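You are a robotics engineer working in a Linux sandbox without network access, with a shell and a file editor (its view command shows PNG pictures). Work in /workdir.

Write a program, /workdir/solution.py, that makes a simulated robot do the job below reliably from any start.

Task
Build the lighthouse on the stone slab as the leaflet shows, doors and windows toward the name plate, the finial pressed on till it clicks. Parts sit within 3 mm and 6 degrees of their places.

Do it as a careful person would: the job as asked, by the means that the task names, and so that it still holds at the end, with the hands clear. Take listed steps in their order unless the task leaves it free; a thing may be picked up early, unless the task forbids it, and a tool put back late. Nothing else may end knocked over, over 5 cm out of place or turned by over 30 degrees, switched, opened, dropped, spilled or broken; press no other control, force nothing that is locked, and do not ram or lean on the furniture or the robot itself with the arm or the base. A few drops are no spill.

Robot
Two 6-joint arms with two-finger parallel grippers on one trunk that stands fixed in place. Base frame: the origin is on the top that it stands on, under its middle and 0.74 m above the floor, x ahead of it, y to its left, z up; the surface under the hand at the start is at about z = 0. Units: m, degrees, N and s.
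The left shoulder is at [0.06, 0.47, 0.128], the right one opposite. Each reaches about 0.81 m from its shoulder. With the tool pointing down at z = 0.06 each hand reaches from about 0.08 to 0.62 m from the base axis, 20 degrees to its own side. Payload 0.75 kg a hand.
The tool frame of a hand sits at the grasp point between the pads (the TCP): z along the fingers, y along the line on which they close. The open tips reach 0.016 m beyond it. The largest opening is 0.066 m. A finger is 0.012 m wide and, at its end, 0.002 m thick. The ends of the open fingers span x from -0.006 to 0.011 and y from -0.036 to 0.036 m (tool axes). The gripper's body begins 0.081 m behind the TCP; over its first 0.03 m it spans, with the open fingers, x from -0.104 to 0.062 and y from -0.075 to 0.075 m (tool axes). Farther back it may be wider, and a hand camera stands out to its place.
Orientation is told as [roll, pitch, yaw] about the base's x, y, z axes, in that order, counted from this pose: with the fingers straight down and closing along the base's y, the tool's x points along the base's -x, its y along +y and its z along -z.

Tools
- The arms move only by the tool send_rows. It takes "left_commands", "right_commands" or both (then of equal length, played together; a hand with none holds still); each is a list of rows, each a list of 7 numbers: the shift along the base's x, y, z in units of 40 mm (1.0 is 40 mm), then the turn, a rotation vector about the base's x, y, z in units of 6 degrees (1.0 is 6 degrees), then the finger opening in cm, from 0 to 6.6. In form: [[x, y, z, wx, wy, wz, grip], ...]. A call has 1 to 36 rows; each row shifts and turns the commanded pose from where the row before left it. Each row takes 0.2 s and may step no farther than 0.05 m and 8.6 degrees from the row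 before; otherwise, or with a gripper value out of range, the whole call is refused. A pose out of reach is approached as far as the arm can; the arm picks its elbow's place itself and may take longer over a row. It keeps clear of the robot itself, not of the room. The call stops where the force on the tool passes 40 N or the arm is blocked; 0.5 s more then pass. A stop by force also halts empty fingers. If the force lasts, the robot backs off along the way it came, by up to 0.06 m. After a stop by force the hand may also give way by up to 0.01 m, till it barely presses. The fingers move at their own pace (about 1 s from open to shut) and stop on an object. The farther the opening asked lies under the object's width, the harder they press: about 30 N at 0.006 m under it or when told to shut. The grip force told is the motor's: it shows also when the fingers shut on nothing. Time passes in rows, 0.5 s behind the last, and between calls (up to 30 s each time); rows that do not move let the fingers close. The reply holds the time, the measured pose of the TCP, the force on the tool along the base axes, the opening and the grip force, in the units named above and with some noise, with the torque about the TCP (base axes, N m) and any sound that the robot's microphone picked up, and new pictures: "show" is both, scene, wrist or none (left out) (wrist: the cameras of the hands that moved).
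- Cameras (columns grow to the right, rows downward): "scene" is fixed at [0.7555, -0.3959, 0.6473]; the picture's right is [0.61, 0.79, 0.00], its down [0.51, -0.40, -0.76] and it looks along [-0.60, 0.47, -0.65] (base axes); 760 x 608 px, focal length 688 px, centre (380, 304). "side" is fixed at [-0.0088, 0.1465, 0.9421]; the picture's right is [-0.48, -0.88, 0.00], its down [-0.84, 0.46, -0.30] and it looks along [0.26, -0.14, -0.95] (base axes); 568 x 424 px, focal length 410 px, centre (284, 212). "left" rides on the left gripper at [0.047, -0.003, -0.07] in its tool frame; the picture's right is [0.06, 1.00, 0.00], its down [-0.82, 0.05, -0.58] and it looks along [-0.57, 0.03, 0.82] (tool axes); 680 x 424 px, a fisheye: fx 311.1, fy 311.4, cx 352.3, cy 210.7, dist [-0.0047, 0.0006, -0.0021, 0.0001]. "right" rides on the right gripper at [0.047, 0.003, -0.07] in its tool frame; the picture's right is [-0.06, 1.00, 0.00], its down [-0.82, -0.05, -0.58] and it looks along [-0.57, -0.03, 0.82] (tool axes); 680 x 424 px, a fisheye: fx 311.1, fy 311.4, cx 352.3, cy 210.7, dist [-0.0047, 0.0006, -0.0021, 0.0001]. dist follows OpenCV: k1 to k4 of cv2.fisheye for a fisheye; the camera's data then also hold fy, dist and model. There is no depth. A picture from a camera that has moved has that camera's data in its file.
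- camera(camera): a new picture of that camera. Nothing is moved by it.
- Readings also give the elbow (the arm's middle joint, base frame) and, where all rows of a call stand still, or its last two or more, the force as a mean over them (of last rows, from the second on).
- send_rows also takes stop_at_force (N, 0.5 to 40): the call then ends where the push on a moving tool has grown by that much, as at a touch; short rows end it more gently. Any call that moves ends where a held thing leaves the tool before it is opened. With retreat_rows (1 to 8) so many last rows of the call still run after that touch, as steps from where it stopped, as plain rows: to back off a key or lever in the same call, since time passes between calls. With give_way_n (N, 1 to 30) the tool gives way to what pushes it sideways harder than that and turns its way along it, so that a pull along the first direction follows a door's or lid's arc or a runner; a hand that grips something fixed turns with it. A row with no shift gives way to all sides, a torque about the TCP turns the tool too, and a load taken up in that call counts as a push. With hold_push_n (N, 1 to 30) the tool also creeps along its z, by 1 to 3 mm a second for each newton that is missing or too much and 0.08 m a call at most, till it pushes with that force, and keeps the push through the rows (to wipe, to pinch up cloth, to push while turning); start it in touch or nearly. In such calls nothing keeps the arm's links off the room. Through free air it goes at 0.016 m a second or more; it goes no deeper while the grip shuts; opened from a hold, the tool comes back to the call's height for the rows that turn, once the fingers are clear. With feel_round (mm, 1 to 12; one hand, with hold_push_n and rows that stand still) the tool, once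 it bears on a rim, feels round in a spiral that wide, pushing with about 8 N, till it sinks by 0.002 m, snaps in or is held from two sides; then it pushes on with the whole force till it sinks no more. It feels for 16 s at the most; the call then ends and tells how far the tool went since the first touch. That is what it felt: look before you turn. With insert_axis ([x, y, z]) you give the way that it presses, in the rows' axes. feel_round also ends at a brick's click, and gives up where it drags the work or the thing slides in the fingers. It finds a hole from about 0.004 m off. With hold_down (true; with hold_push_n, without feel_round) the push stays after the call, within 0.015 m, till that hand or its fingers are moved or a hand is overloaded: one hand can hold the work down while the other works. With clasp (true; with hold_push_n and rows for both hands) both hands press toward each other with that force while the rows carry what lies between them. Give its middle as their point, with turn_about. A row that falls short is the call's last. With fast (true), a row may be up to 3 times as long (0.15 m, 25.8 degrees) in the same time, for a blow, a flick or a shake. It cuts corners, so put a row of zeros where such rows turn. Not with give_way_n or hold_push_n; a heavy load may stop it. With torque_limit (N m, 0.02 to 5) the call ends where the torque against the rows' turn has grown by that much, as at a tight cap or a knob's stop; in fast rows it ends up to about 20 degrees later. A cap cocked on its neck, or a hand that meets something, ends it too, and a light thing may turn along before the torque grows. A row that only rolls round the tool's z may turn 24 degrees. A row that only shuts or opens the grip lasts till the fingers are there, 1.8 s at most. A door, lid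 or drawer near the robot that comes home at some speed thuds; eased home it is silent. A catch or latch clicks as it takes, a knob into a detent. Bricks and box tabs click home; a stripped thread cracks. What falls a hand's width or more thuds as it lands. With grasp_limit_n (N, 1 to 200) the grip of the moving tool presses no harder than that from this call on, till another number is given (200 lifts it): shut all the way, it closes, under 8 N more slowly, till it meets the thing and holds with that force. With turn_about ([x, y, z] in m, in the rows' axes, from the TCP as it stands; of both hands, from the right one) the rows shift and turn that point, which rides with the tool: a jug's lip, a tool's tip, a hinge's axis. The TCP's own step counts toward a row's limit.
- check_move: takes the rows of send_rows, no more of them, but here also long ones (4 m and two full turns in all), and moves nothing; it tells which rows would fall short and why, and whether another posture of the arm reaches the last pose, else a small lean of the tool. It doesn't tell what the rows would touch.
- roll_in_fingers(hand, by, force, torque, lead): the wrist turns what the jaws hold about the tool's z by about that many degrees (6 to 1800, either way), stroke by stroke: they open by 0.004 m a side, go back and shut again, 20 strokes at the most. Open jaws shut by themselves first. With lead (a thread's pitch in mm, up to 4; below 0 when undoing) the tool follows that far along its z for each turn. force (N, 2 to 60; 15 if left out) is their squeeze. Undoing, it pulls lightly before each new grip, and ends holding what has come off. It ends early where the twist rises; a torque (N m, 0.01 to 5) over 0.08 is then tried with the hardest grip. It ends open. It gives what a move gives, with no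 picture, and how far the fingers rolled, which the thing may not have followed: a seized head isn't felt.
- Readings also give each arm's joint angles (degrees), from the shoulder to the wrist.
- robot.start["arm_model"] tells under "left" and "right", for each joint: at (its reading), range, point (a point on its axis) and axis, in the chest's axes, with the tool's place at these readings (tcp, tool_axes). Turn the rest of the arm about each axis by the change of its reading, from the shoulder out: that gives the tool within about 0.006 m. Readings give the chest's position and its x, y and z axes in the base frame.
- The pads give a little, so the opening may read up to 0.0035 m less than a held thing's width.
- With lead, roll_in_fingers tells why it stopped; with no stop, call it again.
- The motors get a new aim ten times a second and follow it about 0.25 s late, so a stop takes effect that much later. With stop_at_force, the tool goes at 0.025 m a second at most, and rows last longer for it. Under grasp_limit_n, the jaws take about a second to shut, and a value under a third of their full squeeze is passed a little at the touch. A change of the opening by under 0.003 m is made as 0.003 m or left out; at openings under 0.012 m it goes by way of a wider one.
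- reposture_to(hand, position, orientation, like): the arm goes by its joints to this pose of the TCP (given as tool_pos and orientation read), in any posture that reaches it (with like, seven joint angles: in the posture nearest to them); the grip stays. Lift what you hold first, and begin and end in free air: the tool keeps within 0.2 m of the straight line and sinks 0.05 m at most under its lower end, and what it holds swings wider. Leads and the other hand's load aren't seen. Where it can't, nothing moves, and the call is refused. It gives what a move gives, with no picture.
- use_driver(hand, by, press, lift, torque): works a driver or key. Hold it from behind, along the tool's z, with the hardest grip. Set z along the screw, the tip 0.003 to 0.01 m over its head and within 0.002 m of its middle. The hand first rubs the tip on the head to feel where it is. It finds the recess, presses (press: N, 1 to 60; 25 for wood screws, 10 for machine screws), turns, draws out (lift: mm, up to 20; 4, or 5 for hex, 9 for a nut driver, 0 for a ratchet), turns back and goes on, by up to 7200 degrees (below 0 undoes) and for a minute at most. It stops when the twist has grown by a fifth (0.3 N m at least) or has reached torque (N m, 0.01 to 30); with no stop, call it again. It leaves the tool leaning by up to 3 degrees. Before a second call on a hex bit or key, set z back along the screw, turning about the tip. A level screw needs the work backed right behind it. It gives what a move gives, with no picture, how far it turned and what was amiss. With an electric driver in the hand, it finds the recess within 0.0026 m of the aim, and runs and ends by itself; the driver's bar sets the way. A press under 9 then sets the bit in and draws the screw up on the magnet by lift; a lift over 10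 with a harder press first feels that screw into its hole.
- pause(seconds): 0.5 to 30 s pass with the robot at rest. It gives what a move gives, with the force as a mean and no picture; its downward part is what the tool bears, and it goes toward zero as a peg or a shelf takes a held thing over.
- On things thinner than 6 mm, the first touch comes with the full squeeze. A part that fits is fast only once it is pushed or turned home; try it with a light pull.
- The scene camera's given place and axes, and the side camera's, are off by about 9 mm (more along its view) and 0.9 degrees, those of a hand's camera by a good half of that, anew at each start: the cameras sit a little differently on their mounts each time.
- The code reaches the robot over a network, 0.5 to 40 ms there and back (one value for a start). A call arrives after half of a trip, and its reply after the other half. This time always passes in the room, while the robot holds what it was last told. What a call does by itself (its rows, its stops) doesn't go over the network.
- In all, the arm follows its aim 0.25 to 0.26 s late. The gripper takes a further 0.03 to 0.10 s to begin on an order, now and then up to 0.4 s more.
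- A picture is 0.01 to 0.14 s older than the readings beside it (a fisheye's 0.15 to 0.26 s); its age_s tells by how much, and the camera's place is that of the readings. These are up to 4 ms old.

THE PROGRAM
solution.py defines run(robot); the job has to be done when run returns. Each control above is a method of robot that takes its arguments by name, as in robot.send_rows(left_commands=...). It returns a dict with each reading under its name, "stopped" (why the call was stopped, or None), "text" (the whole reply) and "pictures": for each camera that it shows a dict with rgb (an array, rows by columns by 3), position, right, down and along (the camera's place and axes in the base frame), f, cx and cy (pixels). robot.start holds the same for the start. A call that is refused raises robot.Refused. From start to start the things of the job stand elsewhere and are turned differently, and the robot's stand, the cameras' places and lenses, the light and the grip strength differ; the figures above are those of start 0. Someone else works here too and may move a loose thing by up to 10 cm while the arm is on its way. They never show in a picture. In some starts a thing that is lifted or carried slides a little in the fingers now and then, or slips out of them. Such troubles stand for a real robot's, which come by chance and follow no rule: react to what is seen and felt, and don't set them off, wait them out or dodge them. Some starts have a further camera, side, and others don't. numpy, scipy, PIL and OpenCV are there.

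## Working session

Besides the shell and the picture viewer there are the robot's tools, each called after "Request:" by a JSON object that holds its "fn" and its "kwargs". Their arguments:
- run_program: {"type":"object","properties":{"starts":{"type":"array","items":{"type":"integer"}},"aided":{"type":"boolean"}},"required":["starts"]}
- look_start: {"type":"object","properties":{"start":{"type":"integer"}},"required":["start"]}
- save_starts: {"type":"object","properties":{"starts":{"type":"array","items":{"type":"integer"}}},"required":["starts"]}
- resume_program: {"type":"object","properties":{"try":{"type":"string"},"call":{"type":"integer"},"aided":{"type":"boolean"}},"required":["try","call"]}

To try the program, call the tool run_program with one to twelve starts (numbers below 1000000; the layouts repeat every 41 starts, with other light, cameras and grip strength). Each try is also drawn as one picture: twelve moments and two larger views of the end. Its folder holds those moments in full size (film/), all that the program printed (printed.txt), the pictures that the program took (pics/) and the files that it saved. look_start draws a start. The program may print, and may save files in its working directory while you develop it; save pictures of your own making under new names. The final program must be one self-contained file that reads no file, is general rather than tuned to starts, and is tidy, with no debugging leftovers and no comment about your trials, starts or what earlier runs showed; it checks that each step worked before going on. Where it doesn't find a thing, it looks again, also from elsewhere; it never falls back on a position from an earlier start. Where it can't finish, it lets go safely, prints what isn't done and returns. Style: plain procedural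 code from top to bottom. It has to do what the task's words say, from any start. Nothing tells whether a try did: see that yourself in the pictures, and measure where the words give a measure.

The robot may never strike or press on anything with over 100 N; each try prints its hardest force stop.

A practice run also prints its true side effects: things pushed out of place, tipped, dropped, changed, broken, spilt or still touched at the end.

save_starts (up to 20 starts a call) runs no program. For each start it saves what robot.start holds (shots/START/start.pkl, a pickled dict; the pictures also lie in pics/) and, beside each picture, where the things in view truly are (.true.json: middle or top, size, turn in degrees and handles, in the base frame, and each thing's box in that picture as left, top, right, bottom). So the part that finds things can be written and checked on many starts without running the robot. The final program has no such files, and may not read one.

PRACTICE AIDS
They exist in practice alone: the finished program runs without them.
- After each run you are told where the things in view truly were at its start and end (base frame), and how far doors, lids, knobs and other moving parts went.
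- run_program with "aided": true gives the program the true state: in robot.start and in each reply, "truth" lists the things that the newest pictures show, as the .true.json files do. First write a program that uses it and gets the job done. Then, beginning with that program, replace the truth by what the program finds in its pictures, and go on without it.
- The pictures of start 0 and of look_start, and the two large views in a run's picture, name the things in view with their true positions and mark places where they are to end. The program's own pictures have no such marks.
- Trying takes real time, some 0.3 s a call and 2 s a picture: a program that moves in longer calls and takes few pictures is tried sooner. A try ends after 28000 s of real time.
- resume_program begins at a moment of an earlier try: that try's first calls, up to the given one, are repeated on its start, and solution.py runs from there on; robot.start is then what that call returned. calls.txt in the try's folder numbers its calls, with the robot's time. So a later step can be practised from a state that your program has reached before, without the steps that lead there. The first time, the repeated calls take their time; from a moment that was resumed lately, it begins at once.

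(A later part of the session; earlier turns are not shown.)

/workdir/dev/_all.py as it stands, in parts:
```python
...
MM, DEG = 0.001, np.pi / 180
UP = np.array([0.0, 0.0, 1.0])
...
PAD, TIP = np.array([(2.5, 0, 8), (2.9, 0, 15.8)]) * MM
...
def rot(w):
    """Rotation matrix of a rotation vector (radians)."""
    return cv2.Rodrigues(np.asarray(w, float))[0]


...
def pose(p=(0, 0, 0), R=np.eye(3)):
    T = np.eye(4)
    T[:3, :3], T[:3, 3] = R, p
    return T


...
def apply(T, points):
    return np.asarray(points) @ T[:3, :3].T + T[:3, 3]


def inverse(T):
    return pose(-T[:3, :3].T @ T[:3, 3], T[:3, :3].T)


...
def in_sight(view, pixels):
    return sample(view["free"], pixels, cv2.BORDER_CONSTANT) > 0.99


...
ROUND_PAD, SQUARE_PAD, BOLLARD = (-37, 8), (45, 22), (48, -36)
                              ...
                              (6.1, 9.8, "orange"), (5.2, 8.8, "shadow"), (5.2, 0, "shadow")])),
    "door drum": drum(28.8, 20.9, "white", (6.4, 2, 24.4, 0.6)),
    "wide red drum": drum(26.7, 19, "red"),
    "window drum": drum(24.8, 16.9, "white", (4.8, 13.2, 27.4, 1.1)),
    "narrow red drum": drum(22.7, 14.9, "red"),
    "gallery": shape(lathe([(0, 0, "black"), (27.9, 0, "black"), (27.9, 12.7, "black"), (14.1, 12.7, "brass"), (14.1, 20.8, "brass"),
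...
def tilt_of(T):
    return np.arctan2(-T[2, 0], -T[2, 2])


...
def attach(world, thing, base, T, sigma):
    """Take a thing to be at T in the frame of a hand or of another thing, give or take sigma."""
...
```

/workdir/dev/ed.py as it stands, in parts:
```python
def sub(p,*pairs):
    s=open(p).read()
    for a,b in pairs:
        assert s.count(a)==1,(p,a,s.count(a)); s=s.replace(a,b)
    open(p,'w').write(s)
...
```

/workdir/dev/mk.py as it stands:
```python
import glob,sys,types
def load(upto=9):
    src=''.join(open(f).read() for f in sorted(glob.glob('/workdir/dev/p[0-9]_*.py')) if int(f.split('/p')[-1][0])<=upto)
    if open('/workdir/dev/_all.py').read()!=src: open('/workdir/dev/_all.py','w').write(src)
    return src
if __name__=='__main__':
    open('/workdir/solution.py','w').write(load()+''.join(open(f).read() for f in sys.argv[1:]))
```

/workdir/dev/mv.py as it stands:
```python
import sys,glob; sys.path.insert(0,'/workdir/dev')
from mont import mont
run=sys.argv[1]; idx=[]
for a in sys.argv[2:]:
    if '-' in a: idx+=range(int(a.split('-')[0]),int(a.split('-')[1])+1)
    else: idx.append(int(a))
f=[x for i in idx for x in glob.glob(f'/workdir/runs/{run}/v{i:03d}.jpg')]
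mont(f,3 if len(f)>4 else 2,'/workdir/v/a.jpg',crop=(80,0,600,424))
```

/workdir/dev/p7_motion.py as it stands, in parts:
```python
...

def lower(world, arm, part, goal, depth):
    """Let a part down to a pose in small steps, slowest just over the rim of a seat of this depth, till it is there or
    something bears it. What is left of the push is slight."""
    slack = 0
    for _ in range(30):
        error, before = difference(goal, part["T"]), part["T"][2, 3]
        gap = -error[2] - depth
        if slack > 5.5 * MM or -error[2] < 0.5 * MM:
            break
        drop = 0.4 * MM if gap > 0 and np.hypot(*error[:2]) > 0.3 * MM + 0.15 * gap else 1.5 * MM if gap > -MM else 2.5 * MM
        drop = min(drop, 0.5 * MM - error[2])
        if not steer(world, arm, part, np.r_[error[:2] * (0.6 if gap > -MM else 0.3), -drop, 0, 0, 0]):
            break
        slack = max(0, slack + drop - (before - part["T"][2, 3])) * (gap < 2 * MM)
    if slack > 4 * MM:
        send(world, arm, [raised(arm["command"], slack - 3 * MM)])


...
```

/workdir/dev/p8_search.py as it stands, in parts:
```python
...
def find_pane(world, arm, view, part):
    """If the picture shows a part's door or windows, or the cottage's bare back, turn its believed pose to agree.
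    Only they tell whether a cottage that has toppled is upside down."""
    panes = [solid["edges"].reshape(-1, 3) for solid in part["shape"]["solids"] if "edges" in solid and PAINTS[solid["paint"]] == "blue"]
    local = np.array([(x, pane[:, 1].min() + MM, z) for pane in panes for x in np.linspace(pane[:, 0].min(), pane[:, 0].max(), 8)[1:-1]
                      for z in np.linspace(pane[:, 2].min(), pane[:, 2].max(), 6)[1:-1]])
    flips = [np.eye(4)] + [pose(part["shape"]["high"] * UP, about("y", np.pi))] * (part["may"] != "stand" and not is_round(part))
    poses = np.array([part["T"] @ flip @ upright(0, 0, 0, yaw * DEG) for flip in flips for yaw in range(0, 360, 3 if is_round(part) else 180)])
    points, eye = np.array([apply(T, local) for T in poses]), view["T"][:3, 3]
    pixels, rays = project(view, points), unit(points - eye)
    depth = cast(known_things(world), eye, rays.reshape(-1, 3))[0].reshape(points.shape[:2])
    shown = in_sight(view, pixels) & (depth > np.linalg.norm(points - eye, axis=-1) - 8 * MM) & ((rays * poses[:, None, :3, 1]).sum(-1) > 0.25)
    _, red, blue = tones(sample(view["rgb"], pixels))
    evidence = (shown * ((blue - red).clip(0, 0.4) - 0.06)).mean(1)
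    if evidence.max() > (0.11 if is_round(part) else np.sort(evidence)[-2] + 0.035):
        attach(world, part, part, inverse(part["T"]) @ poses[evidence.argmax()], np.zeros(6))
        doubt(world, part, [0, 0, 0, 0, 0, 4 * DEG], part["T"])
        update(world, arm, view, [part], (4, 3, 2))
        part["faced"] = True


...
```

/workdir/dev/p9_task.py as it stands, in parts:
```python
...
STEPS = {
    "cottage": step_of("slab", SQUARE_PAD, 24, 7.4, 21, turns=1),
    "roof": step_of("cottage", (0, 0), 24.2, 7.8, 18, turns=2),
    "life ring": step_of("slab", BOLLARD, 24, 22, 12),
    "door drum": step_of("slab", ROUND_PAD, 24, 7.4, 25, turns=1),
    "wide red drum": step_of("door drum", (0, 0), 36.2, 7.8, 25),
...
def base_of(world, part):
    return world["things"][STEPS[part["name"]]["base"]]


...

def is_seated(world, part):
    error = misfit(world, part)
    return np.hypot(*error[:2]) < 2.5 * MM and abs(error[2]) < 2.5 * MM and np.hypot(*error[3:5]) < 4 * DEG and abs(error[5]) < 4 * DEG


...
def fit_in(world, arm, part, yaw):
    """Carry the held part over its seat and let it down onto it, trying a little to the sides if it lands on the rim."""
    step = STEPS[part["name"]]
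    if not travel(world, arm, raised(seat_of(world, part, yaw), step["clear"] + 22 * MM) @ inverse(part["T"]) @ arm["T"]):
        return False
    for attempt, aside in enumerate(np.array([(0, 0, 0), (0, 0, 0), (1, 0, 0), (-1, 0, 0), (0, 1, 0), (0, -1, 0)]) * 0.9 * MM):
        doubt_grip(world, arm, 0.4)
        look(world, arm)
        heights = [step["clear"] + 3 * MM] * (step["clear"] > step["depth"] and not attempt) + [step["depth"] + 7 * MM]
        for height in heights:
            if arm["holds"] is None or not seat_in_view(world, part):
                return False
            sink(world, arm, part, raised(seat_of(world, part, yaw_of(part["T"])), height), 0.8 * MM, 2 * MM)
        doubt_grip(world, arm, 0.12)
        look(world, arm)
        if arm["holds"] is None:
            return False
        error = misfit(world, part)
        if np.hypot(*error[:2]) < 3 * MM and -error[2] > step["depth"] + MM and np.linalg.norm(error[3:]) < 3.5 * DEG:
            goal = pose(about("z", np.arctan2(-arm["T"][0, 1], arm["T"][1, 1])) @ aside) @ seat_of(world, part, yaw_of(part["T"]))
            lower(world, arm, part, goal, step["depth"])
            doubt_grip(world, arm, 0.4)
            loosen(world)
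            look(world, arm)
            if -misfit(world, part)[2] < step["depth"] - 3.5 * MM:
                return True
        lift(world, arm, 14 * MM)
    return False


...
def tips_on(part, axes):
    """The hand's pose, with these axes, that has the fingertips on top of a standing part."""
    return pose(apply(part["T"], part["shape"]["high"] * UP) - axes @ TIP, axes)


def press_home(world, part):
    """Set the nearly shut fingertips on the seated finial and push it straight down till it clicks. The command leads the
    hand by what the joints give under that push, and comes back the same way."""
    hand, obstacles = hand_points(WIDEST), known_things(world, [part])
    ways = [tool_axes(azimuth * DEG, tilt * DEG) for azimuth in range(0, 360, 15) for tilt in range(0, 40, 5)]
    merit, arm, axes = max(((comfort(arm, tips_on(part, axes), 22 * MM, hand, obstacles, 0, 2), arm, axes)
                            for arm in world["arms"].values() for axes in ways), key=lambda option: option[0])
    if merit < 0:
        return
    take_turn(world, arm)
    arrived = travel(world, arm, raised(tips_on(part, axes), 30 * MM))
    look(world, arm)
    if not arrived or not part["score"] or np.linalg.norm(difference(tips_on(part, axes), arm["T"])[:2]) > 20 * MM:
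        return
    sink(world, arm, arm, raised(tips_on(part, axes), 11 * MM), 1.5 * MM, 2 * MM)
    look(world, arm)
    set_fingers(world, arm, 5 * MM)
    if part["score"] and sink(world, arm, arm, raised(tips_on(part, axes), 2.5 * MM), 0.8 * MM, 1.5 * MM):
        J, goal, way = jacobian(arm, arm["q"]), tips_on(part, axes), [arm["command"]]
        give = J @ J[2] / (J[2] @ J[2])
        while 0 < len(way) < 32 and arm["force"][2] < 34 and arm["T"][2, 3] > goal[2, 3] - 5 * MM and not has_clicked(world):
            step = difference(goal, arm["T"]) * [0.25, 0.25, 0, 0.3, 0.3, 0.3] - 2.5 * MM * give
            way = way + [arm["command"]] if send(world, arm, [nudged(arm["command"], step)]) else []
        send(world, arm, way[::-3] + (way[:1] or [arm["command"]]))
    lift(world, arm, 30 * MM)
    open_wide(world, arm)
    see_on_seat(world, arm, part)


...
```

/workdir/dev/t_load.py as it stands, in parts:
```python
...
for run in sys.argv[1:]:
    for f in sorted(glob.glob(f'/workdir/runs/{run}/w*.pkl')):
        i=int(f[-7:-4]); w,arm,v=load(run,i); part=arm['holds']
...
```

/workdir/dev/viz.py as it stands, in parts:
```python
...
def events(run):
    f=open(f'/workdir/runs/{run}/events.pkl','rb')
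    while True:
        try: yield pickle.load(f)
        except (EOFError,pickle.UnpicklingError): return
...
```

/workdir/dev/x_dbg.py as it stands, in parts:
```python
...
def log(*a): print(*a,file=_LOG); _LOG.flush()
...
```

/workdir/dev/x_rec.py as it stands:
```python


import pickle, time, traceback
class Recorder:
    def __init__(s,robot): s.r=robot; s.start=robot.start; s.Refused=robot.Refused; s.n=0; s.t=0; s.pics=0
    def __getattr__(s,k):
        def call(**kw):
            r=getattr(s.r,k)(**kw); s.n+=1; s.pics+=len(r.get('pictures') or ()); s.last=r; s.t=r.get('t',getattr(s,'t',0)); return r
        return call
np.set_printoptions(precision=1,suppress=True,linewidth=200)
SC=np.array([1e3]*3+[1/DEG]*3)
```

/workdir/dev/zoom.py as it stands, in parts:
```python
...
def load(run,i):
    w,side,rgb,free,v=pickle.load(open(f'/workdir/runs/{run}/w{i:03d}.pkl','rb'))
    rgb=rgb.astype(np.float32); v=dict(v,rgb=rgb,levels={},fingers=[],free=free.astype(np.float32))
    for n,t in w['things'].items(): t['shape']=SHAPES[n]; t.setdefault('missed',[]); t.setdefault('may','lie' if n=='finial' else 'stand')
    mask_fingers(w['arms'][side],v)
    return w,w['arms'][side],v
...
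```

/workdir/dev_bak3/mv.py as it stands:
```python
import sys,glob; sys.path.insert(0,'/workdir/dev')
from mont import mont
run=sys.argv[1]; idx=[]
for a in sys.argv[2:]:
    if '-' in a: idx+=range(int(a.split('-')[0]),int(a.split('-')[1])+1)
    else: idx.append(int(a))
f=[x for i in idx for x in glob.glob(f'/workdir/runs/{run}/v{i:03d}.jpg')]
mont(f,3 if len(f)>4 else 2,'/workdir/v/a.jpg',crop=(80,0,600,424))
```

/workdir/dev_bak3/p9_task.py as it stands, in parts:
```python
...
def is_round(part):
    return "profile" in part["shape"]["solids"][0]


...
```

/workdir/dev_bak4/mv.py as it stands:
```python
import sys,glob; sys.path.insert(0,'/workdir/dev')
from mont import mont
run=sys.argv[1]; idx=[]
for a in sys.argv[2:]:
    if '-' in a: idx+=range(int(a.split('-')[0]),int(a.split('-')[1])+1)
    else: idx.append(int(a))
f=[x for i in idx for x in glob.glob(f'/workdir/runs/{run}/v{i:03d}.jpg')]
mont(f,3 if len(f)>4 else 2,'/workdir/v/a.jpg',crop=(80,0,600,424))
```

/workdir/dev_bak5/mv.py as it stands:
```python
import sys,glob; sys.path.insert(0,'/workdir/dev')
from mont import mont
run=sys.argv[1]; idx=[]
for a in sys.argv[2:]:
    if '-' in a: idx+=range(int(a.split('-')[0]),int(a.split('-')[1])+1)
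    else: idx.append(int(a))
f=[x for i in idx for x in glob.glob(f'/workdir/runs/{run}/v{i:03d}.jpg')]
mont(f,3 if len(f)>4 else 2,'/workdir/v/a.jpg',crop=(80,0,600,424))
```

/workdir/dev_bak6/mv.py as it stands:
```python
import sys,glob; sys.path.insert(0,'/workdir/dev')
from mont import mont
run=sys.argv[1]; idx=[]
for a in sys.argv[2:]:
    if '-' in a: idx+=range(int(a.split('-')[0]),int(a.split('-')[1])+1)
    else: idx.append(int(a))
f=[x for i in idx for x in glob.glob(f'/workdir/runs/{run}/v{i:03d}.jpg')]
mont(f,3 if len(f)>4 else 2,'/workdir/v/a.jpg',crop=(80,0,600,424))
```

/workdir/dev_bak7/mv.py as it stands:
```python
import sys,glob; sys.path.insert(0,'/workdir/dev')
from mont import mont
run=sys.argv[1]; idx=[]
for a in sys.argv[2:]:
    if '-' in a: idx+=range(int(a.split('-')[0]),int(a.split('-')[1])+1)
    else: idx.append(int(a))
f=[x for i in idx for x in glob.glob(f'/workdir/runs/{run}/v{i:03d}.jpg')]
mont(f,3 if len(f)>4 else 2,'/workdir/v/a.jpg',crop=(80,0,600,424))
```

```bash
cd /workdir && python3 dev/mv.py 032_start11412 34 35 42 43; awk '/fit_in finial => True/{p=1} p' runs/032_start11205/log.txt | grep '^      p\|press_home\|!!' | sed 's/  */ /g' | awk '{a[NR]=$0} /press_home/{for(i=NR-9;i<=NR;i++) print a[i]}' | cut -c1-100
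```

```text
 p [403.7 -17.9 268.6] [ 13.6 -33. 43.5] [-1.1 -1.4 15.3]
 p [403.7 -17.7 267.7] [ 13.6 -32.9 43.6] [-2.2 -3.3 17.8]
 p [403.8 -17.9 267.6] [ 13.6 -33. 43.6] [ 2.9 3. 23. ]
 p [403.8 -17.9 267.6] [ 13.6 -33.1 43.6] [ 0.1 0.1 21.2]
 p [404.1 -17.5 267.5] [ 13.8 -33.3 43.6] [ 2.5 4. 26.3]
 p [403.2 -18.4 247.5] [ 12.2 -30.6 44. ] [-0.5 -2.3 10.9]
 p [402.8 -19.4 268.1] [ 13.3 -32.3 43.8] [ 2.1 1.9 -1.7]
 p [401.8 -22.3 319.1] [ 14.2 -34. 43.5] [-6.6 -8.2 -6.3]
 p [400.8 -21.9 319.6] [ 14.3 -33.6 43.5] [-4.8 -9.1 -5.9]
 press_home finial => None 2.4s
 p [405. -17.9 272.8] [ 13.7 -33.2 43.6] [ 0.4 0.2 12.5]
 p [404.9 -17.4 271.2] [ 13.5 -33. 43.6] [-0.5 -0.3 12.1]
 p [405.3 -16.9 268.5] [ 13.4 -32.8 43.6] [-2.4 -4.7 9.9]
 p [405.2 -16.9 267.8] [ 13.4 -32.7 43.6] [ 1.7 2. 15.1]
 p [405.7 -16.1 267.4] [ 13.5 -33. 43.7] [ 1.4 1.9 15.7]
 p [405. -16.8 248.5] [ 12.6 -31.2 44. ] [0.1 0.2 3.2]
 p [404.3 -17.6 264.5] [ 13.2 -32.1 43.2] [ 0.6 0.7 -3. ]
 p [403.4 -20.2 316.5] [ 14. -33.8 42.8] [-5.4 -8.7 -6.6]
 p [403.2 -18.2 317.5] [ 14.5 -34. 43.2] [1.7 3.7 3.6]
 press_home finial => None 1.7s
 p [405.8 -17.7 270. ] [ 13.8 -33.1 43.4] [ 0.4 1.1 28.7]
 p [405.9 -17.8 270. ] [ 13.7 -33.2 43.5] [-0.6 0.3 29.7]
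 p [406.1 -18. 269.9] [ 13.8 -33.2 43.6] [-5.5 -6.7 27.9]
 p [406.2 -17.9 269.9] [ 13.7 -33.2 43.6] [-0.1 -0.5 32.7]
 p [406.2 -17.9 269.8] [ 13.7 -33.2 43.6] [-1.5 -1.7 32.5]
 p [406. -18.1 269.7] [ 13.7 -33.2 43.6] [-6.6 -8.9 31.1]
 p [404.3 -19.5 271.7] [ 13.5 -32.7 43.6] [ 0.7 0. -2. ]
 p [401.9 -22.2 322. ] [ 14.4 -34. 43.3] [-5.8 -7.7 -5.9]
 p [402.7 -21.5 323.5] [ 14.2 -33.8 43.3] [-6.1 -9.4 -6.6]
 press_home finial => None 1.9s
 p [407.2 -17. 270.4] [ 13.8 -33.2 43.5] [-3.9 -5.7 26.6]
 p [407.2 -17. 270.4] [ 13.8 -33.2 43.4] [ 0.7 -0.2 30.4]
 p [407.2 -17. 270.4] [ 13.8 -33.2 43.4] [-4.3 -5.1 27. ]
 p [407.2 -17. 270.4] [ 13.8 -33.2 43.4] [ 0.1 0.1 30.7]
 p [407. -16.9 270.4] [ 13.6 -33.3 43.5] [-3.1 -4.5 28.3]
 p [407.4 -16.5 270.3] [ 13.7 -33.4 43.5] [-1.3 -3.1 34.3]
 p [404.7 -17.5 272.1] [ 13.7 -32.9 43.8] [ 0.4 -0.4 -1.1]
 p [403.5 -18.4 321.2] [ 14.3 -33.7 43.6] [-5.2 -9.6 -6.6]
 p [403.8 -17.7 322.1] [ 14.4 -33.9 43.5] [1.7 2.7 1.5]
 press_home finial => None 2.4s
 p [406.6 -17.8 271.8] [ 13.7 -33.2 43.5] [-0.9 -0.5 29.5]
 p [406.5 -17.7 271.7] [ 13.8 -33.1 43.5] [-4.3 -5. 26.3]
 p [406.5 -17.6 271.6] [ 13.8 -33.1 43.6] [-6.9 -9.9 25.1]
 p [406.1 -18.1 271.6] [ 13.6 -32.9 43.5] [-5. -5.8 29. ]
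 p [406.1 -18. 271.6] [ 13.6 -33. 43.6] [-6.1 -7.8 27.6]
 p [406.7 -17.4 271.4] [ 13.7 -33.2 43.6] [-5.6 -9.2 28.8]
 p [404.6 -19.2 273. ] [ 13.4 -32.8 43.5] [-1.5 -0.6 -3.6]
 p [402.9 -20.5 323.2] [ 14. -34. 43.1] [-5.9 -8. -5.8]
 p [402.4 -19.7 322.5] [ 14. -33.5 43.2] [-6.5 -9.1 -6.9]
 press_home finial => None 2.4s
 p [407.9 -16.5 271.5] [ 13.7 -33.2 43.6] [-2.8 -4.9 24.8]
 p [407.9 -16.5 271.5] [ 13.6 -33.3 43.5] [-1.2 -1.1 28. ]
 p [407.9 -16.5 271.5] [ 13.6 -33.3 43.5] [-2.9 -3.3 27. ]
 p [408.1 -16.4 271.4] [ 13.8 -33.3 43.5] [-4.4 -6.5 27.7]
 !! c 1028 ['heard: snap']
 p [407.9 -15.8 270.6] [ 13.8 -33.3 43.5] [-1.2 -1.9 33.1]
 p [405. -16.7 273.5] [ 13.8 -33. 43.7] [6.4 9.5 4.5]
 p [403.1 -19.9 324.3] [ 14.4 -34.1 43.5] [-6.7 -8. -6.2]
 p [403.1 -20. 324.8] [ 14.4 -33.7 43.5] [-6.4 -8. -6.6]
 press_home finial => None 2.6s
```

View /workdir/v/a.jpg

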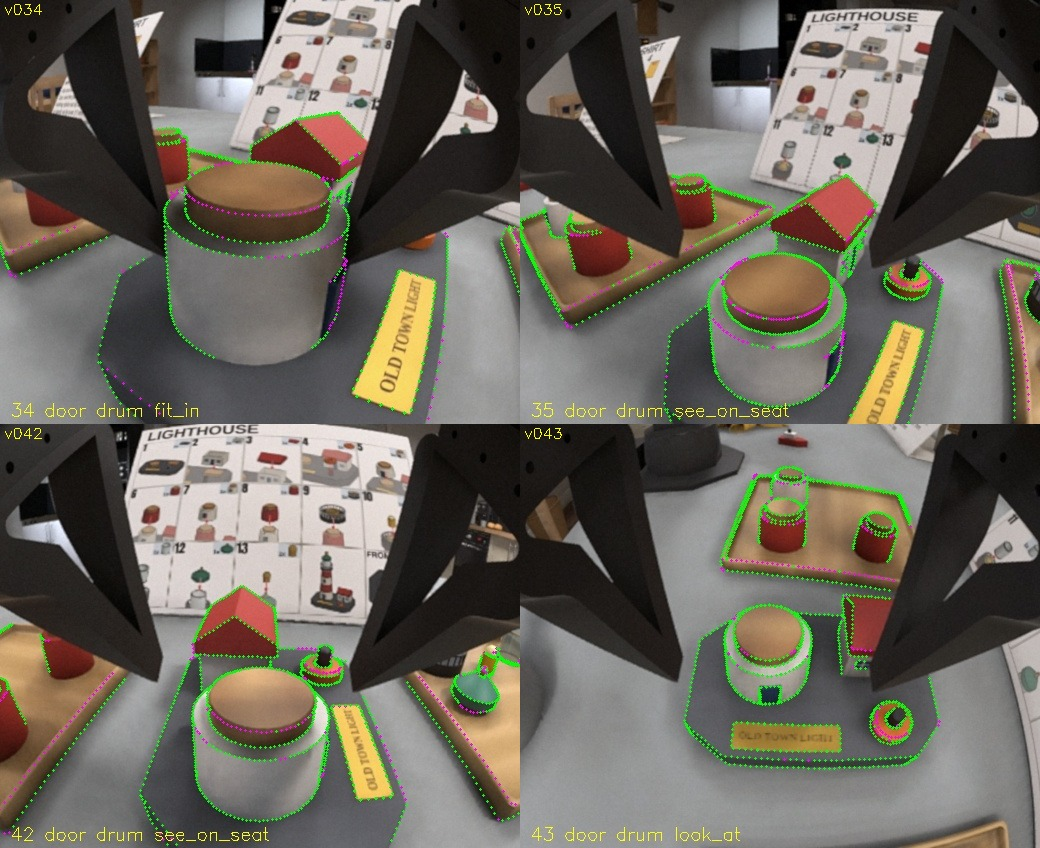

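```bash
cd /workdir/dev && cat > t_stack.py <<'E'
from viz import *
import os,re
def offs(run,i):
    w=pickle.load(open(f'/workdir/runs/{run}/w{i:03d}.pkl','rb'))[0]; th=w['things']
    ax=apply(th['slab']['T'],np.array([*ROUND_PAD,24])*MM)
    return [(th[n]['T'][:2,3]-ax[:2])*1e3 for n in ('door drum','narrow red drum','dome')]
for run in sorted(os.listdir('/workdir/runs')):
    if any(run.startswith(a) for a in sys.argv[1:]):
        f=sorted(glob.glob(f'/workdir/runs/{run}/w*.pkl'))
        L=open(f'/workdir/runs/{run}/log.txt').read()
        if not f or 'press_home' not in L: continue
        pre=L[:L.index('      p ')]; i=int(re.findall(r'  V(\d+) ',pre)[-1])
        P=[l for l in L.split('\n') if l.startswith('      p ')]
        rv=np.array(re.findall(r'\[([^]]*)\]',P[8])[1].split(),float); tilt=np.arccos(rot(rv*DEG)[2,2])/DEG
        snap=L[L.rindex('snap'):].split('\n')[1] if 'snap' in L else ''
        print(run,'presses',L.count('  press_home'),'tilt',round(tilt),'before',*offs(run,i),'after',*offs(run,len(f)-1),'F',re.findall(r'\[([^]]*)\]',snap)[-1:])
E
python3 t_stack.py 032 028 027 030 031
```

```text
Traceback (most recent call last):
  File "/workdir/dev/t_stack.py", line 12, in <module>
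    pre=L[:L.index('      p ')]; i=int(re.findall(r'  V(\d+) ',pre)[-1])
           ~~~~~~~^^^^^^^^^^^^
ValueError: substring not found
```

```bash
cd /workdir/dev && sed -i "s/'press_home' not in L/'      p ' not in L/" t_stack.py && python3 t_stack.py 032 028 027 030 031
```

```text
027_start2014 presses 1 tilt 15 before [ 0.6 -1.8] [ 0.6 -1.9] [ 1.2 -3.1] after [ 0.3 -1. ] [ 0.7 -1. ] [ 0.8 -2.3] F ['-4.4  6.  13.9']
027_start3028 presses 1 tilt 15 before [ 0.  -0.6] [-0.5 -1. ] [-1.8 -1.5] after [ 0.1 -0.6] [-0.2 -1. ] [-1.6 -1.4] F ['-1.6  2.2 17.3']
027_start4021 presses 1 tilt 15 before [-0.8 -1. ] [ 0.  -0.6] [-0. -1.] after [-0.3 -0. ] [0.6 0.3] [ 0.8 -0.1] F ['-0.9  3.5 16.5']
027_start5019 presses 1 tilt 15 before [-0.7  0.2] [-1.3  0.2] [-0.9  0.1] after [-0.9  0.2] [-1.3 -0.1] [-1.  -0.3] F [' 2.  -3.2 22.6']
027_start6020 presses 1 tilt 10 before [-0.3  0.5] [-1.4  0.5] [-1.6  1.1] after [-0.4  0.5] [-1.6  0.3] [-2.2  1.3] F [' 0.2  1.1 20.6']
028_start1013 presses 1 tilt 25 before [ 1.4 -1.1] [ 0.9 -0.8] [ 0.3 -0.7] after [ 0.9 -0.8] [ 0.7 -1. ] [ 0.1 -1.1] F [' 1.3 -1.7 25.5']
028_start12 presses 1 tilt 30 before [-0.6  1.4] [-0.5  2.8] [-0.6  3.5] after [-0.2  1. ] [-0.1  2. ] [-0.   3.3] F [' 2.3  3.3 16.2']
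030_start8031 presses 1 tilt 10 before [ 0.2 -0.4] [ 0.4 -0.9] [-0.7 -0.8] after [ 0.1 -0.5] [-0.3 -0.8] [0.1 0. ] F ['-4.5  4.9 14.4']
031_start11329 presses 1 tilt 15 before [ 0.8 -0.3] [0.6 0.4] [-0.1 -0.3] after [0.6 0.1] [0.7 0.7] [-0.5  0.7] F ['-2.3  5.7 11.4']
032_start11205 presses 6 tilt 35 before [0.5 1. ] [0.  2.6] [0.  2.5] after [0.2 0.9] [0.8 2.1] [1.6 3.5] F ['-1.2 -1.9 33.1']
032_start11412 presses 1 tilt 10 before [ 0.6 -1.1] [ 1.5 -1.5] [ 1.6 -2. ] after [ 0.9 -0.4] [ 1.7 -0.7] [ 1.8 -1.2] F [' 0.   2.4 20.2']
032_start11536 presses 1 tilt 10 before [0.6 0.2] [0.7 1. ] [1.6 1.1] after [ 0.5 -0.2] [0.7 1.2] [1.2 0.3] F ['-4.4  5.7  9.2']
032_start12033 presses 1 tilt 0 before [ 0.3 -0.1] [-0.3 -1. ] [-0.  -1.1] after [ 0.3 -0.4] [-0.8 -1.5] [-0.3 -2. ] F ['-0.2  4.  26.8']
032_start12116 presses 1 tilt 20 before [-0.4  0.8] [-1.  0.] [-1.2 -1.1] after [-0.2  0.7] [-0.8  0.1] [-1.3 -1.5] F ['-1.2  5.7 21.7']
```

```bash
cd /workdir/dev && python3 - <<'E'
from ed import *
sub('p9_task.py',
('''    """The hand's pose, with these axes, that has the fingertips on top of a standing part."""
    return pose(apply(part["T"], part["shape"]["high"] * UP) - axes @ TIP, axes)
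''','''    """The hand's pose, with these axes, that has the fingertips on top of a standing part. Leaning ones bear with their
    lower corners, since their ends would slide off."""
    bearing = TIP + [4.5 * MM * min(1, tilt_of(axes) / (30 * DEG)), 0, 0]
    return pose(apply(part["T"], part["shape"]["high"] * UP) - axes @ bearing, axes)
'''),
('0 < len(way) < 32 and arm["force"][2] < 34','0 < len(way) < 42 and arm["force"][2] < 37'),
('''def is_seated(world, part):''','''def plumb_place(world, thing):
    """Where a thing would be if it and all beneath it sat in the middle of their seats' play."""
    return thing["T"] if thing["name"] == "slab" else plumb_place(world, base_of(world, thing)) @ STEPS[thing["name"]]["seat"]


def is_seated(world, part):'''),
('''    """Carry the held part over its seat and let it down onto it, trying a little to the sides if it lands on the rim."""''',
 '''    """Carry the held part over its seat and let it down onto it, using the seat's play to keep the stack plumb.
    If it lands on the rim, try a little to the sides."""'''),
('''            lower(world, arm, part, goal, step["depth"])
''','''            drift = (plumb_place(world, part) - goal)[:2, 3]
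            lower(world, arm, part, goal, step["depth"], drift / max(1.6, np.hypot(*drift) / MM) * (attempt == 0))
'''))
sub('p7_motion.py',
('''def lower(world, arm, part, goal, depth):
    """Let a part down to a pose in small steps, slowest just over the rim of a seat of this depth, till it is there or
    something bears it. What is left of the push is slight."""''','''def lower(world, arm, part, goal, depth, aside=0):
    """Let a part down to a pose in small steps, slowest just over the rim of a seat of this depth and bearing aside once past
    it, till it is there or something holds it up. What is left of the push is slight."""'''),
('''        gap = -error[2] - depth
''','''        gap = -error[2] - depth
        error[:2] += aside * (0.3 if gap > -MM else 1)
'''))
sub('p8_search.py',
('''    shown = in_sight(view, pixels) & (depth > np.linalg.norm(points - eye, axis=-1) - 8 * MM) & ((rays * poses[:, None, :3, 1]).sum(-1) > 0.25)
''','''    along, into = np.moveaxis(rays @ poses[:, :3, :2], -1, 0)
    shown = in_sight(view, pixels) & (depth > np.linalg.norm(points - eye, axis=-1) - 8 * MM) & (into > 0.25)
'''),
('''    if evidence.max() > (0.11 if is_round(part) else np.sort(evidence)[-2] + 0.035):
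        attach(world, part, part, inverse(part["T"]) @ poses[evidence.argmax()], np.zeros(6))
''','''    best = evidence.argmax()
    if evidence[best] > (0.11 if is_round(part) else np.sort(evidence)[-2] + 0.035):
        attach(world, part, part, inverse(part["T"]) @ poses[best], np.zeros(6))
'''),
('''        part["faced"] = True
''','''        part["faced"] = not is_round(part) or (shown[best].mean() > 0.8 and abs(along[best].mean()) < 1.1 * into[best].mean())
'''),
('''    Only they tell whether a cottage that has toppled is upside down."""''','''    Only they tell whether a cottage that has toppled is upside down. A drum's turn is sure once seen from the front."""'))
E
cd .. && python3 dev/mk.py dev/x_rec.py dev/x_dbg.py
```

```text
  File "<stdin>", line 48
    ('''    Only they tell whether a cottage that has toppled is upside down."""''','''    Only they tell whether a cottage that has toppled is upside down. A drum's turn is sure once seen from the front."""'))
                                                                                    ^
SyntaxError: unterminated triple-quoted string literal (detected at line 48)
```

Request:
{"fn": "run_program", "kwargs": {"starts": [11619,11205,12323,12406,12530,12613,12737,12820], "aided": true}}

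```text
start 11619: the program ran to its end; ended at 1348 s after 852 calls; force stops 0; side effects: none; picture: runs/034_start11619/film.png
truly, at the start (base frame, m): stone slab middle [0.289, 0.085, 0.023], turned 3.0 degrees; door drum middle [0.346, 0.355, 0.027], turned -84.0 degrees; wide red drum middle [0.25, 0.25, 0.027], turned -84.0 degrees; window drum middle [0.241, 0.344, 0.027], turned -84.0 degrees; narrow red drum middle [0.355, 0.26, 0.027], turned -84.0 degrees; black gallery middle [0.392, -0.112, 0.017], turned -90.0 degrees; yellow lamp middle [0.378, -0.178, 0.019], turned -120.0 degrees; clear lantern middle [0.395, -0.23, 0.023], turned -90.0 degrees; green dome middle [0.325, -0.11, 0.022], turned -90.0 degrees; white cottage middle [0.262, -0.12, 0.021], turned -90.0 degrees; red roof middle [0.262, -0.215, 0.021], turned -90.0 degrees; orange life ring middle [0.33, -0.23, 0.01], turned -90.0 degrees; brass finial middle [0.335, -0.17, 0.016], turned -90.0 degrees; lantern tray middle [0.33, -0.17, 0.008], turned -90.0 degrees; tower tray middle [0.301, 0.3, 0.008], turned -84.0 degrees; lighthouse leaflet middle [0.571, 0.047, 0.133], turned -88.0 degrees
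truly, at the end (base frame, m): stone slab middle [0.289, 0.085, 0.023], turned 3.0 degrees; door drum middle [0.251, 0.091, 0.046], turned 6.0 degrees; wide red drum middle [0.252, 0.09, 0.082], turned -86.0 degrees; window drum middle [0.252, 0.09, 0.118], turned 4.0 degrees; narrow red drum middle [0.252, 0.089, 0.154], turned -85.0 degrees; black gallery middle [0.252, 0.089, 0.18], turned -134.0 degrees; yellow lamp middle [0.251, 0.089, 0.195], turned -44.0 degrees; clear lantern middle [0.252, 0.088, 0.199], turned -104.0 degrees; green dome middle [0.252, 0.088, 0.227], turned -118.0 degrees; white cottage middle [0.332, 0.109, 0.04], turned 3.0 degrees; red roof middle [0.332, 0.11, 0.065], turned -177.0 degrees; orange life ring middle [0.339, 0.052, 0.029], turned -88.0 degrees; brass finial middle [0.252, 0.088, 0.247], turned -103.0 degrees; tower tray middle [0.301, 0.3, 0.008], turned -84.0 degrees; toy boat middle [0.25, 0.6, 0.018], turned -20.0 degrees; lantern tray middle [0.33, -0.17, 0.008], turned -90.0 degrees
The lighthouse is built and the finial has clicked.
pics 113 cpu 343 worst (3.1, 'lantern') (3.0, 'door drum') tilt 0

start 11205: the program ran to its end; ended at 1329 s after 922 calls; force stops 0; side effects: none; picture: runs/034_start11205/film.png
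truly, at the start (base frame, m): stone slab middle [0.446, -0.016, 0.023], turned 11.0 degrees; door drum middle [0.387, -0.281, 0.027], turned 87.0 degrees; wide red drum middle [0.497, -0.192, 0.027], turned 87.0 degrees; window drum middle [0.492, -0.287, 0.027], turned 87.0 degrees; narrow red drum middle [0.392, -0.187, 0.027], turned 87.0 degrees; black gallery middle [0.371, 0.15, 0.017], turned 94.0 degrees; yellow lamp middle [0.359, 0.212, 0.019], turned 94.0 degrees; clear lantern middle [0.36, 0.267, 0.023], turned 94.0 degrees; green dome middle [0.438, 0.153, 0.022], turned 94.0 degrees; white cottage middle [0.5, 0.167, 0.021], turned 94.0 degrees; red roof middle [0.493, 0.262, 0.021], turned 94.0 degrees; orange life ring middle [0.425, 0.272, 0.01], turned 94.0 degrees; brass finial middle [0.4, 0.212, 0.012], turned 14.0 degrees; lantern tray middle [0.429, 0.212, 0.008], turned 94.0 degrees; lighthouse leaflet middle [0.178, 0.021, 0.133], turned 91.0 degrees; tower tray middle [0.44, -0.234, 0.008], turned 87.0 degrees
truly, at the end (base frame, m): stone slab middle [0.445, -0.016, 0.023], turned 11.0 degrees; door drum middle [0.408, -0.015, 0.046], turned 12.0 degrees; wide red drum middle [0.408, -0.015, 0.082], turned 87.0 degrees; window drum middle [0.409, -0.014, 0.118], turned 11.0 degrees; narrow red drum middle [0.409, -0.014, 0.154], turned 86.0 degrees; black gallery middle [0.409, -0.013, 0.18], turned 153.0 degrees; yellow lamp middle [0.409, -0.013, 0.195], turned 18.0 degrees; clear lantern middle [0.409, -0.013, 0.199], turned 93.0 degrees; green dome middle [0.409, -0.012, 0.227], turned 93.0 degrees; white cottage middle [0.485, 0.014, 0.04], turned 11.0 degrees; red roof middle [0.485, 0.014, 0.065], turned 11.0 degrees;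 orange life ring middle [0.499, -0.042, 0.029], turned 74.0 degrees; brass finial middle [0.409, -0.012, 0.247], turned 76.0 degrees; toy boat middle [0.5, -0.55, 0.018], turned 160.0 degrees; tower tray middle [0.44, -0.234, 0.008], turned 87.0 degrees; lantern tray middle [0.429, 0.212, 0.008], turned 94.0 degrees
The lighthouse is built and the finial has clicked.
pics 124 cpu 297 worst (3.7, 'finial') (1.0, 'door drum') tilt 0

start 12323: the program ran to its end; ended at 1038 s after 680 calls; force stops 0; side effects: none; picture: runs/034_start12323/film.png
truly, at the start (base frame, m): stone slab middle [0.327, 0.046, 0.023], turned -176.0 degrees; door drum middle [0.349, 0.346, 0.027], turned -92.0 degrees; wide red drum middle [0.241, 0.255, 0.027], turned -92.0 degrees; window drum middle [0.245, 0.35, 0.027], turned -92.0 degrees; narrow red drum middle [0.346, 0.251, 0.027], turned -92.0 degrees; black gallery middle [0.392, -0.112, 0.017], turned -90.0 degrees; yellow lamp middle [0.4, -0.175, 0.019], turned -90.0 degrees; clear lantern middle [0.395, -0.23, 0.023], turned -90.0 degrees; green dome middle [0.325, -0.11, 0.022], turned -90.0 degrees; white cottage middle [0.262, -0.12, 0.021], turned -90.0 degrees; red roof middle [0.262, -0.215, 0.021], turned -90.0 degrees; orange life ring middle [0.33, -0.23, 0.01], turned -90.0 degrees; brass finial middle [0.319, -0.192, 0.012], turned 166.0 degrees; tower tray middle [0.297, 0.298, 0.008], turned -92.0 degrees; lantern tray middle [0.33, -0.17, 0.008], turned -90.0 degrees; lighthouse leaflet middle [0.595, 0.081, 0.133], turned -82.0 degrees
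truly, at the end (base frame, m): stone slab middle [0.327, 0.046, 0.023], turned -176.0 degrees; door drum middle [0.364, 0.039, 0.046], turned -177.0 degrees; wide red drum middle [0.365, 0.039, 0.082], turned -93.0 degrees; window drum middle [0.365, 0.039, 0.118], turned -177.0 degrees; narrow red drum middle [0.365, 0.039, 0.154], turned -93.0 degrees; black gallery middle [0.364, 0.039, 0.18], turned -134.0 degrees; yellow lamp middle [0.364, 0.039, 0.195], turned -3.0 degrees; clear lantern middle [0.364, 0.039, 0.199], turned -120.0 degrees; green dome middle [0.364, 0.038, 0.227], turned -91.0 degrees; white cottage middle [0.283, 0.021, 0.04], turned -177.0 degrees; red roof middle [0.283, 0.02, 0.065], turned -177.0 degrees; orange life ring middle [0.276, 0.078, 0.029], turned -90.0 degrees; brass finial middle [0.364, 0.038, 0.247], turned -126.0 degrees; tower tray middle [0.297, 0.298, 0.008], turned -92.0 degrees; toy boat middle [0.25, 0.6, 0.018], turned -20.0 degrees; lantern tray middle [0.33, -0.17, 0.008], turned -90.0 degrees
The lighthouse is built and the finial has clicked.
pics 97 cpu 207 worst (2.7, 'dome') (1.0, 'window drum') tilt 0

start 12406: the program ran to its end; ended at 1078 s after 721 calls; force stops 0; side effects: none; picture: runs/034_start12406/film.png
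truly, at the start (base frame, m): stone slab middle [0.337, 0.068, 0.023], turned 161.0 degrees; door drum middle [0.355, 0.356, 0.027], turned -99.0 degrees; wide red drum middle [0.236, 0.28, 0.027], turned -99.0 degrees; window drum middle [0.251, 0.373, 0.027], turned -99.0 degrees; narrow red drum middle [0.339, 0.262, 0.027], turned -99.0 degrees; black gallery middle [0.382, -0.121, 0.017], turned -94.0 degrees; yellow lamp middle [0.386, -0.184, 0.019], turned -94.0 degrees; clear lantern middle [0.377, -0.239, 0.023], turned -94.0 degrees; green dome middle [0.315, -0.114, 0.022], turned -94.0 degrees; white cottage middle [0.252, -0.12, 0.021], turned -94.0 degrees; red roof middle [0.245, -0.215, 0.021], turned -94.0 degrees; orange life ring middle [0.312, -0.234, 0.01], turned -94.0 degrees; brass finial middle [0.321, -0.175, 0.016], turned -94.0 degrees; lantern tray middle [0.316, -0.174, 0.008], turned -94.0 degrees; tower tray middle [0.297, 0.315, 0.008], turned -99.0 degrees; lighthouse leaflet middle [0.574, 0.049, 0.133], turned -91.0 degrees
truly, at the end (base frame, m): stone slab middle [0.337, 0.068, 0.023], turned 161.0 degrees; door drum middle [0.369, 0.048, 0.046], turned 161.0 degrees; wide red drum middle [0.369, 0.048, 0.082], turned -100.0 degrees; window drum middle [0.369, 0.048, 0.118], turned 159.0 degrees; narrow red drum middle [0.369, 0.047, 0.154], turned -101.0 degrees; black gallery middle [0.369, 0.047, 0.18], turned -154.0 degrees; yellow lamp middle [0.369, 0.047, 0.195], turned 7.0 degrees; clear lantern middle [0.369, 0.046, 0.199], turned -94.0 degrees; green dome middle [0.369, 0.046, 0.227], turned -94.0 degrees; white cottage middle [0.287, 0.063, 0.04], turned 161.0 degrees; red roof middle [0.287, 0.063, 0.065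], turned -20.0 degrees; orange life ring middle [0.303, 0.118, 0.029], turned -169.0 degrees; brass finial middle [0.369, 0.046, 0.247], turned -121.0 degrees; tower tray middle [0.297, 0.315, 0.008], turned -99.0 degrees; toy boat middle [0.25, 0.6, 0.018], turned -20.0 degrees; lantern tray middle [0.316, -0.174, 0.008], turned -94.0 degrees
The lighthouse is built and the finial has clicked.
pics 101 cpu 200 worst (2.5, 'lantern') (2.0, 'window drum') tilt 0

start 12530: the program ran to its end; ended at 1069 s after 704 calls; force stops 0; side effects: none; picture: runs/034_start12530/film.png
truly, at the start (base frame, m): stone slab middle [0.343, 0.05, 0.023], turned -98.0 degrees; door drum middle [0.357, 0.348, 0.027], turned -97.0 degrees; wide red drum middle [0.242, 0.266, 0.027], turned -97.0 degrees; window drum middle [0.253, 0.361, 0.027], turned -97.0 degrees; narrow red drum middle [0.346, 0.254, 0.027], turned -97.0 degrees; black gallery middle [0.388, -0.125, 0.017], turned -95.0 degrees; yellow lamp middle [0.391, -0.189, 0.019], turned -95.0 degrees; clear lantern middle [0.381, -0.243, 0.023], turned -95.0 degrees; green dome middle [0.322, -0.118, 0.022], turned -95.0 degrees; white cottage middle [0.258, -0.122, 0.021], turned -95.0 degrees; red roof middle [0.25, -0.217, 0.021], turned -95.0 degrees; orange life ring middle [0.317, -0.238, 0.01], turned -95.0 degrees; brass finial middle [0.325, -0.195, 0.012], turned -50.0 degrees; lantern tray middle [0.322, -0.178, 0.008], turned -95.0 degrees; tower tray middle [0.302, 0.304, 0.008], turned -97.0 degrees; lighthouse leaflet middle [0.583, 0.034, 0.133], turned -98.0 degrees
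truly, at the end (base frame, m): stone slab middle [0.343, 0.05, 0.023], turned -98.0 degrees; door drum middle [0.357, 0.085, 0.046], turned -97.0 degrees; wide red drum middle [0.357, 0.085, 0.082], turned -97.0 degrees; window drum middle [0.358, 0.084, 0.118], turned -97.0 degrees; narrow red drum middle [0.358, 0.084, 0.154], turned -97.0 degrees; black gallery middle [0.358, 0.084, 0.18], turned -46.0 degrees; yellow lamp middle [0.358, 0.085, 0.195], turned -21.0 degrees; clear lantern middle [0.358, 0.085, 0.199], turned -126.0 degrees; green dome middle [0.358, 0.085, 0.227], turned -95.0 degrees; white cottage middle [0.358, 0.002, 0.04], turned -98.0 degrees; red roof middle [0.358, 0.002, 0.065], turned -98.0 degrees; orange life ring middle [0.3, 0.008, 0.029], turned -32.0 degrees; brass finial middle [0.358, 0.085, 0.247], turned -144.0 degrees; tower tray middle [0.302, 0.304, 0.008], turned -97.0 degrees; lantern tray middle [0.321, -0.178, 0.008], turned -95.0 degrees
The lighthouse is built and the finial has clicked.
pics 99 cpu 247 worst (2.6, 'window drum') (1.0, 'window drum') tilt 0

start 12613: the program ran to its end; ended at 1060 s after 724 calls; force stops 0; side effects: none; picture: runs/034_start12613/film.png
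truly, at the start (base frame, m): stone slab middle [0.331, 0.071, 0.023], turned -93.0 degrees; door drum middle [0.374, 0.37, 0.027], turned -88.0 degrees; wide red drum middle [0.272, 0.272, 0.027], turned -88.0 degrees; window drum middle [0.269, 0.367, 0.027], turned -88.0 degrees; narrow red drum middle [0.377, 0.275, 0.027], turned -88.0 degrees; black gallery middle [0.392, -0.112, 0.017], turned -90.0 degrees; yellow lamp middle [0.357, -0.169, 0.019], turned -21.0 degrees; clear lantern middle [0.395, -0.23, 0.023], turned -90.0 degrees; green dome middle [0.325, -0.11, 0.022], turned -90.0 degrees; white cottage middle [0.262, -0.12, 0.021], turned -90.0 degrees; red roof middle [0.262, -0.215, 0.021], turned -90.0 degrees; orange life ring middle [0.33, -0.23, 0.01], turned -90.0 degrees; brass finial middle [0.309, -0.177, 0.012], turned -159.0 degrees; lantern tray middle [0.33, -0.17, 0.008], turned -90.0 degrees; tower tray middle [0.325, 0.318, 0.008], turned -88.0 degrees; lighthouse leaflet middle [0.599, 0.093, 0.133], turned -101.0 degrees
truly, at the end (base frame, m): stone slab middle [0.331, 0.071, 0.023], turned -93.0 degrees; door drum middle [0.341, 0.107, 0.046], turned -92.0 degrees; wide red drum middle [0.342, 0.106, 0.082], turned -89.0 degrees; window drum middle [0.342, 0.106, 0.118], turned -89.0 degrees; narrow red drum middle [0.342, 0.106, 0.154], turned -88.0 degrees; black gallery middle [0.341, 0.106, 0.18], turned -150.0 degrees; yellow lamp middle [0.341, 0.105, 0.195], turned 70.0 degrees; clear lantern middle [0.342, 0.105, 0.199], turned -120.0 degrees; green dome middle [0.342, 0.105, 0.227], turned -93.0 degrees; white cottage middle [0.35, 0.024, 0.04], turned -93.0 degrees; red roof middle [0.35, 0.024, 0.065], turned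 -93.0 degrees; orange life ring middle [0.292, 0.025, 0.029], turned -88.0 degrees; brass finial middle [0.342, 0.105, 0.247], turned -111.0 degrees; tower tray middle [0.325, 0.318, 0.008], turned -88.0 degrees; toy boat middle [0.25, 0.6, 0.018], turned -20.0 degrees; lantern tray middle [0.33, -0.17, 0.008], turned -90.0 degrees
The lighthouse is built and the finial has clicked.
pics 106 cpu 226 worst (2.8, 'lantern') (4.0, 'window drum') tilt 0

start 12737: the program ran to its end; ended at 1196 s after 822 calls; force stops 0; side effects: none; picture: runs/034_start12737/film.png
truly, at the start (base frame, m): stone slab middle [0.276, 0.072, 0.023], turned 159.0 degrees; door drum middle [0.339, 0.344, 0.027], turned -87.0 degrees; wide red drum middle [0.239, 0.243, 0.027], turned -87.0 degrees; window drum middle [0.234, 0.338, 0.027], turned -87.0 degrees; narrow red drum middle [0.344, 0.249, 0.027], turned -87.0 degrees; black gallery middle [0.386, -0.104, 0.017], turned -87.0 degrees; yellow lamp middle [0.378, -0.163, 0.019], turned 168.0 degrees; clear lantern middle [0.395, -0.221, 0.023], turned -87.0 degrees; green dome middle [0.319, -0.105, 0.022], turned -87.0 degrees; white cottage middle [0.256, -0.119, 0.021], turned -87.0 degrees; red roof middle [0.262, -0.214, 0.021], turned -87.0 degrees; orange life ring middle [0.331, -0.225, 0.01], turned -87.0 degrees; brass finial middle [0.332, -0.165, 0.016], turned -87.0 degrees; lantern tray middle [0.327, -0.165, 0.008], turned -87.0 degrees; tower tray middle [0.292, 0.291, 0.008], turned -87.0 degrees; lighthouse leaflet middle [0.573, 0.004, 0.133], turned -90.0 degrees
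truly, at the end (base frame, m): stone slab middle [0.276, 0.072, 0.023], turned 159.0 degrees; door drum middle [0.308, 0.051, 0.046], turned 159.0 degrees; wide red drum middle [0.309, 0.051, 0.082], turned -87.0 degrees; window drum middle [0.309, 0.05, 0.118], turned 159.0 degrees; narrow red drum middle [0.309, 0.05, 0.154], turned -87.0 degrees; black gallery middle [0.309, 0.05, 0.18], turned -116.0 degrees; yellow lamp middle [0.309, 0.049, 0.195], turned -146.0 degrees; clear lantern middle [0.309, 0.049, 0.199], turned -101.0 degrees; green dome middle [0.309, 0.049, 0.227], turned -117.0 degrees; white cottage middle [0.226, 0.067, 0.04], turned 159.0 degrees; red roof middle [0.227, 0.067, 0.065], turned -21.0 degrees; orange life ring middle [0.244, 0.123, 0.029], turned -101.0 degrees; brass finial middle [0.309, 0.049, 0.247], turned -101.0 degrees; tower tray middle [0.292, 0.291, 0.008], turned -87.0 degrees; toy boat middle [0.25, 0.6, 0.018], turned -20.0 degrees; lantern tray middle [0.327, -0.165, 0.008], turned -87.0 degrees
The lighthouse is built and the finial has clicked.
pics 113 cpu 241 worst (2.7, 'lantern') (0.0, 'window drum') tilt 0

start 12820: the program ran to its end; ended at 1443 s after 907 calls; force stops 0; side effects: none; picture: runs/034_start12820/film.png
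truly, at the start (base frame, m): stone slab middle [0.293, 0.059, 0.023], turned 109.0 degrees; door drum middle [0.346, 0.369, 0.027], turned -88.0 degrees; wide red drum middle [0.244, 0.27, 0.027], turned -88.0 degrees; window drum middle [0.241, 0.365, 0.027], turned -88.0 degrees; narrow red drum middle [0.349, 0.274, 0.027], turned -88.0 degrees; black gallery middle [0.38, -0.129, 0.017], turned -93.0 degrees; yellow lamp middle [0.385, -0.192, 0.019], turned -93.0 degrees; clear lantern middle [0.377, -0.247, 0.023], turned -93.0 degrees; green dome middle [0.314, -0.123, 0.022], turned -93.0 degrees; white cottage middle [0.25, -0.13, 0.021], turned -93.0 degrees; red roof middle [0.245, -0.225, 0.021], turned -93.0 degrees; orange life ring middle [0.312, -0.243, 0.01], turned -93.0 degrees; brass finial middle [0.32, -0.184, 0.016], turned -93.0 degrees; lantern tray middle [0.315, -0.184, 0.008], turned -93.0 degrees; tower tray middle [0.298, 0.317, 0.008], turned -88.0 degrees; lighthouse leaflet middle [0.584, 0.073, 0.133], turned -94.0 degrees
truly, at the end (base frame, m): stone slab middle [0.293, 0.059, 0.023], turned 109.0 degrees; door drum middle [0.299, 0.021, 0.046], turned 109.0 degrees; wide red drum middle [0.299, 0.021, 0.082], turned -89.0 degrees; window drum middle [0.299, 0.021, 0.118], turned 110.0 degrees; narrow red drum middle [0.298, 0.021, 0.154], turned -88.0 degrees; black gallery middle [0.298, 0.021, 0.18], turned -93.0 degrees; yellow lamp middle [0.298, 0.021, 0.195], turned -41.0 degrees; clear lantern middle [0.298, 0.021, 0.199], turned -93.0 degrees; green dome middle [0.298, 0.02, 0.227], turned -94.0 degrees; white cottage middle [0.258, 0.094, 0.04], turned 109.0 degrees; red roof middle [0.258, 0.094, 0.065], turned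 -71.0 degrees; orange life ring middle [0.311, 0.117, 0.029], turned -135.0 degrees; brass finial middle [0.298, 0.02, 0.247], turned -163.0 degrees; tower tray middle [0.298, 0.317, 0.008], turned -88.0 degrees; toy boat middle [0.25, 0.6, 0.018], turned -20.0 degrees; lantern tray middle [0.315, -0.184, 0.008], turned -93.0 degrees
The lighthouse is built and the finial has clicked.
pics 131 cpu 325 worst (1.6, 'wide red drum') (1.0, 'window drum') tilt 0
```

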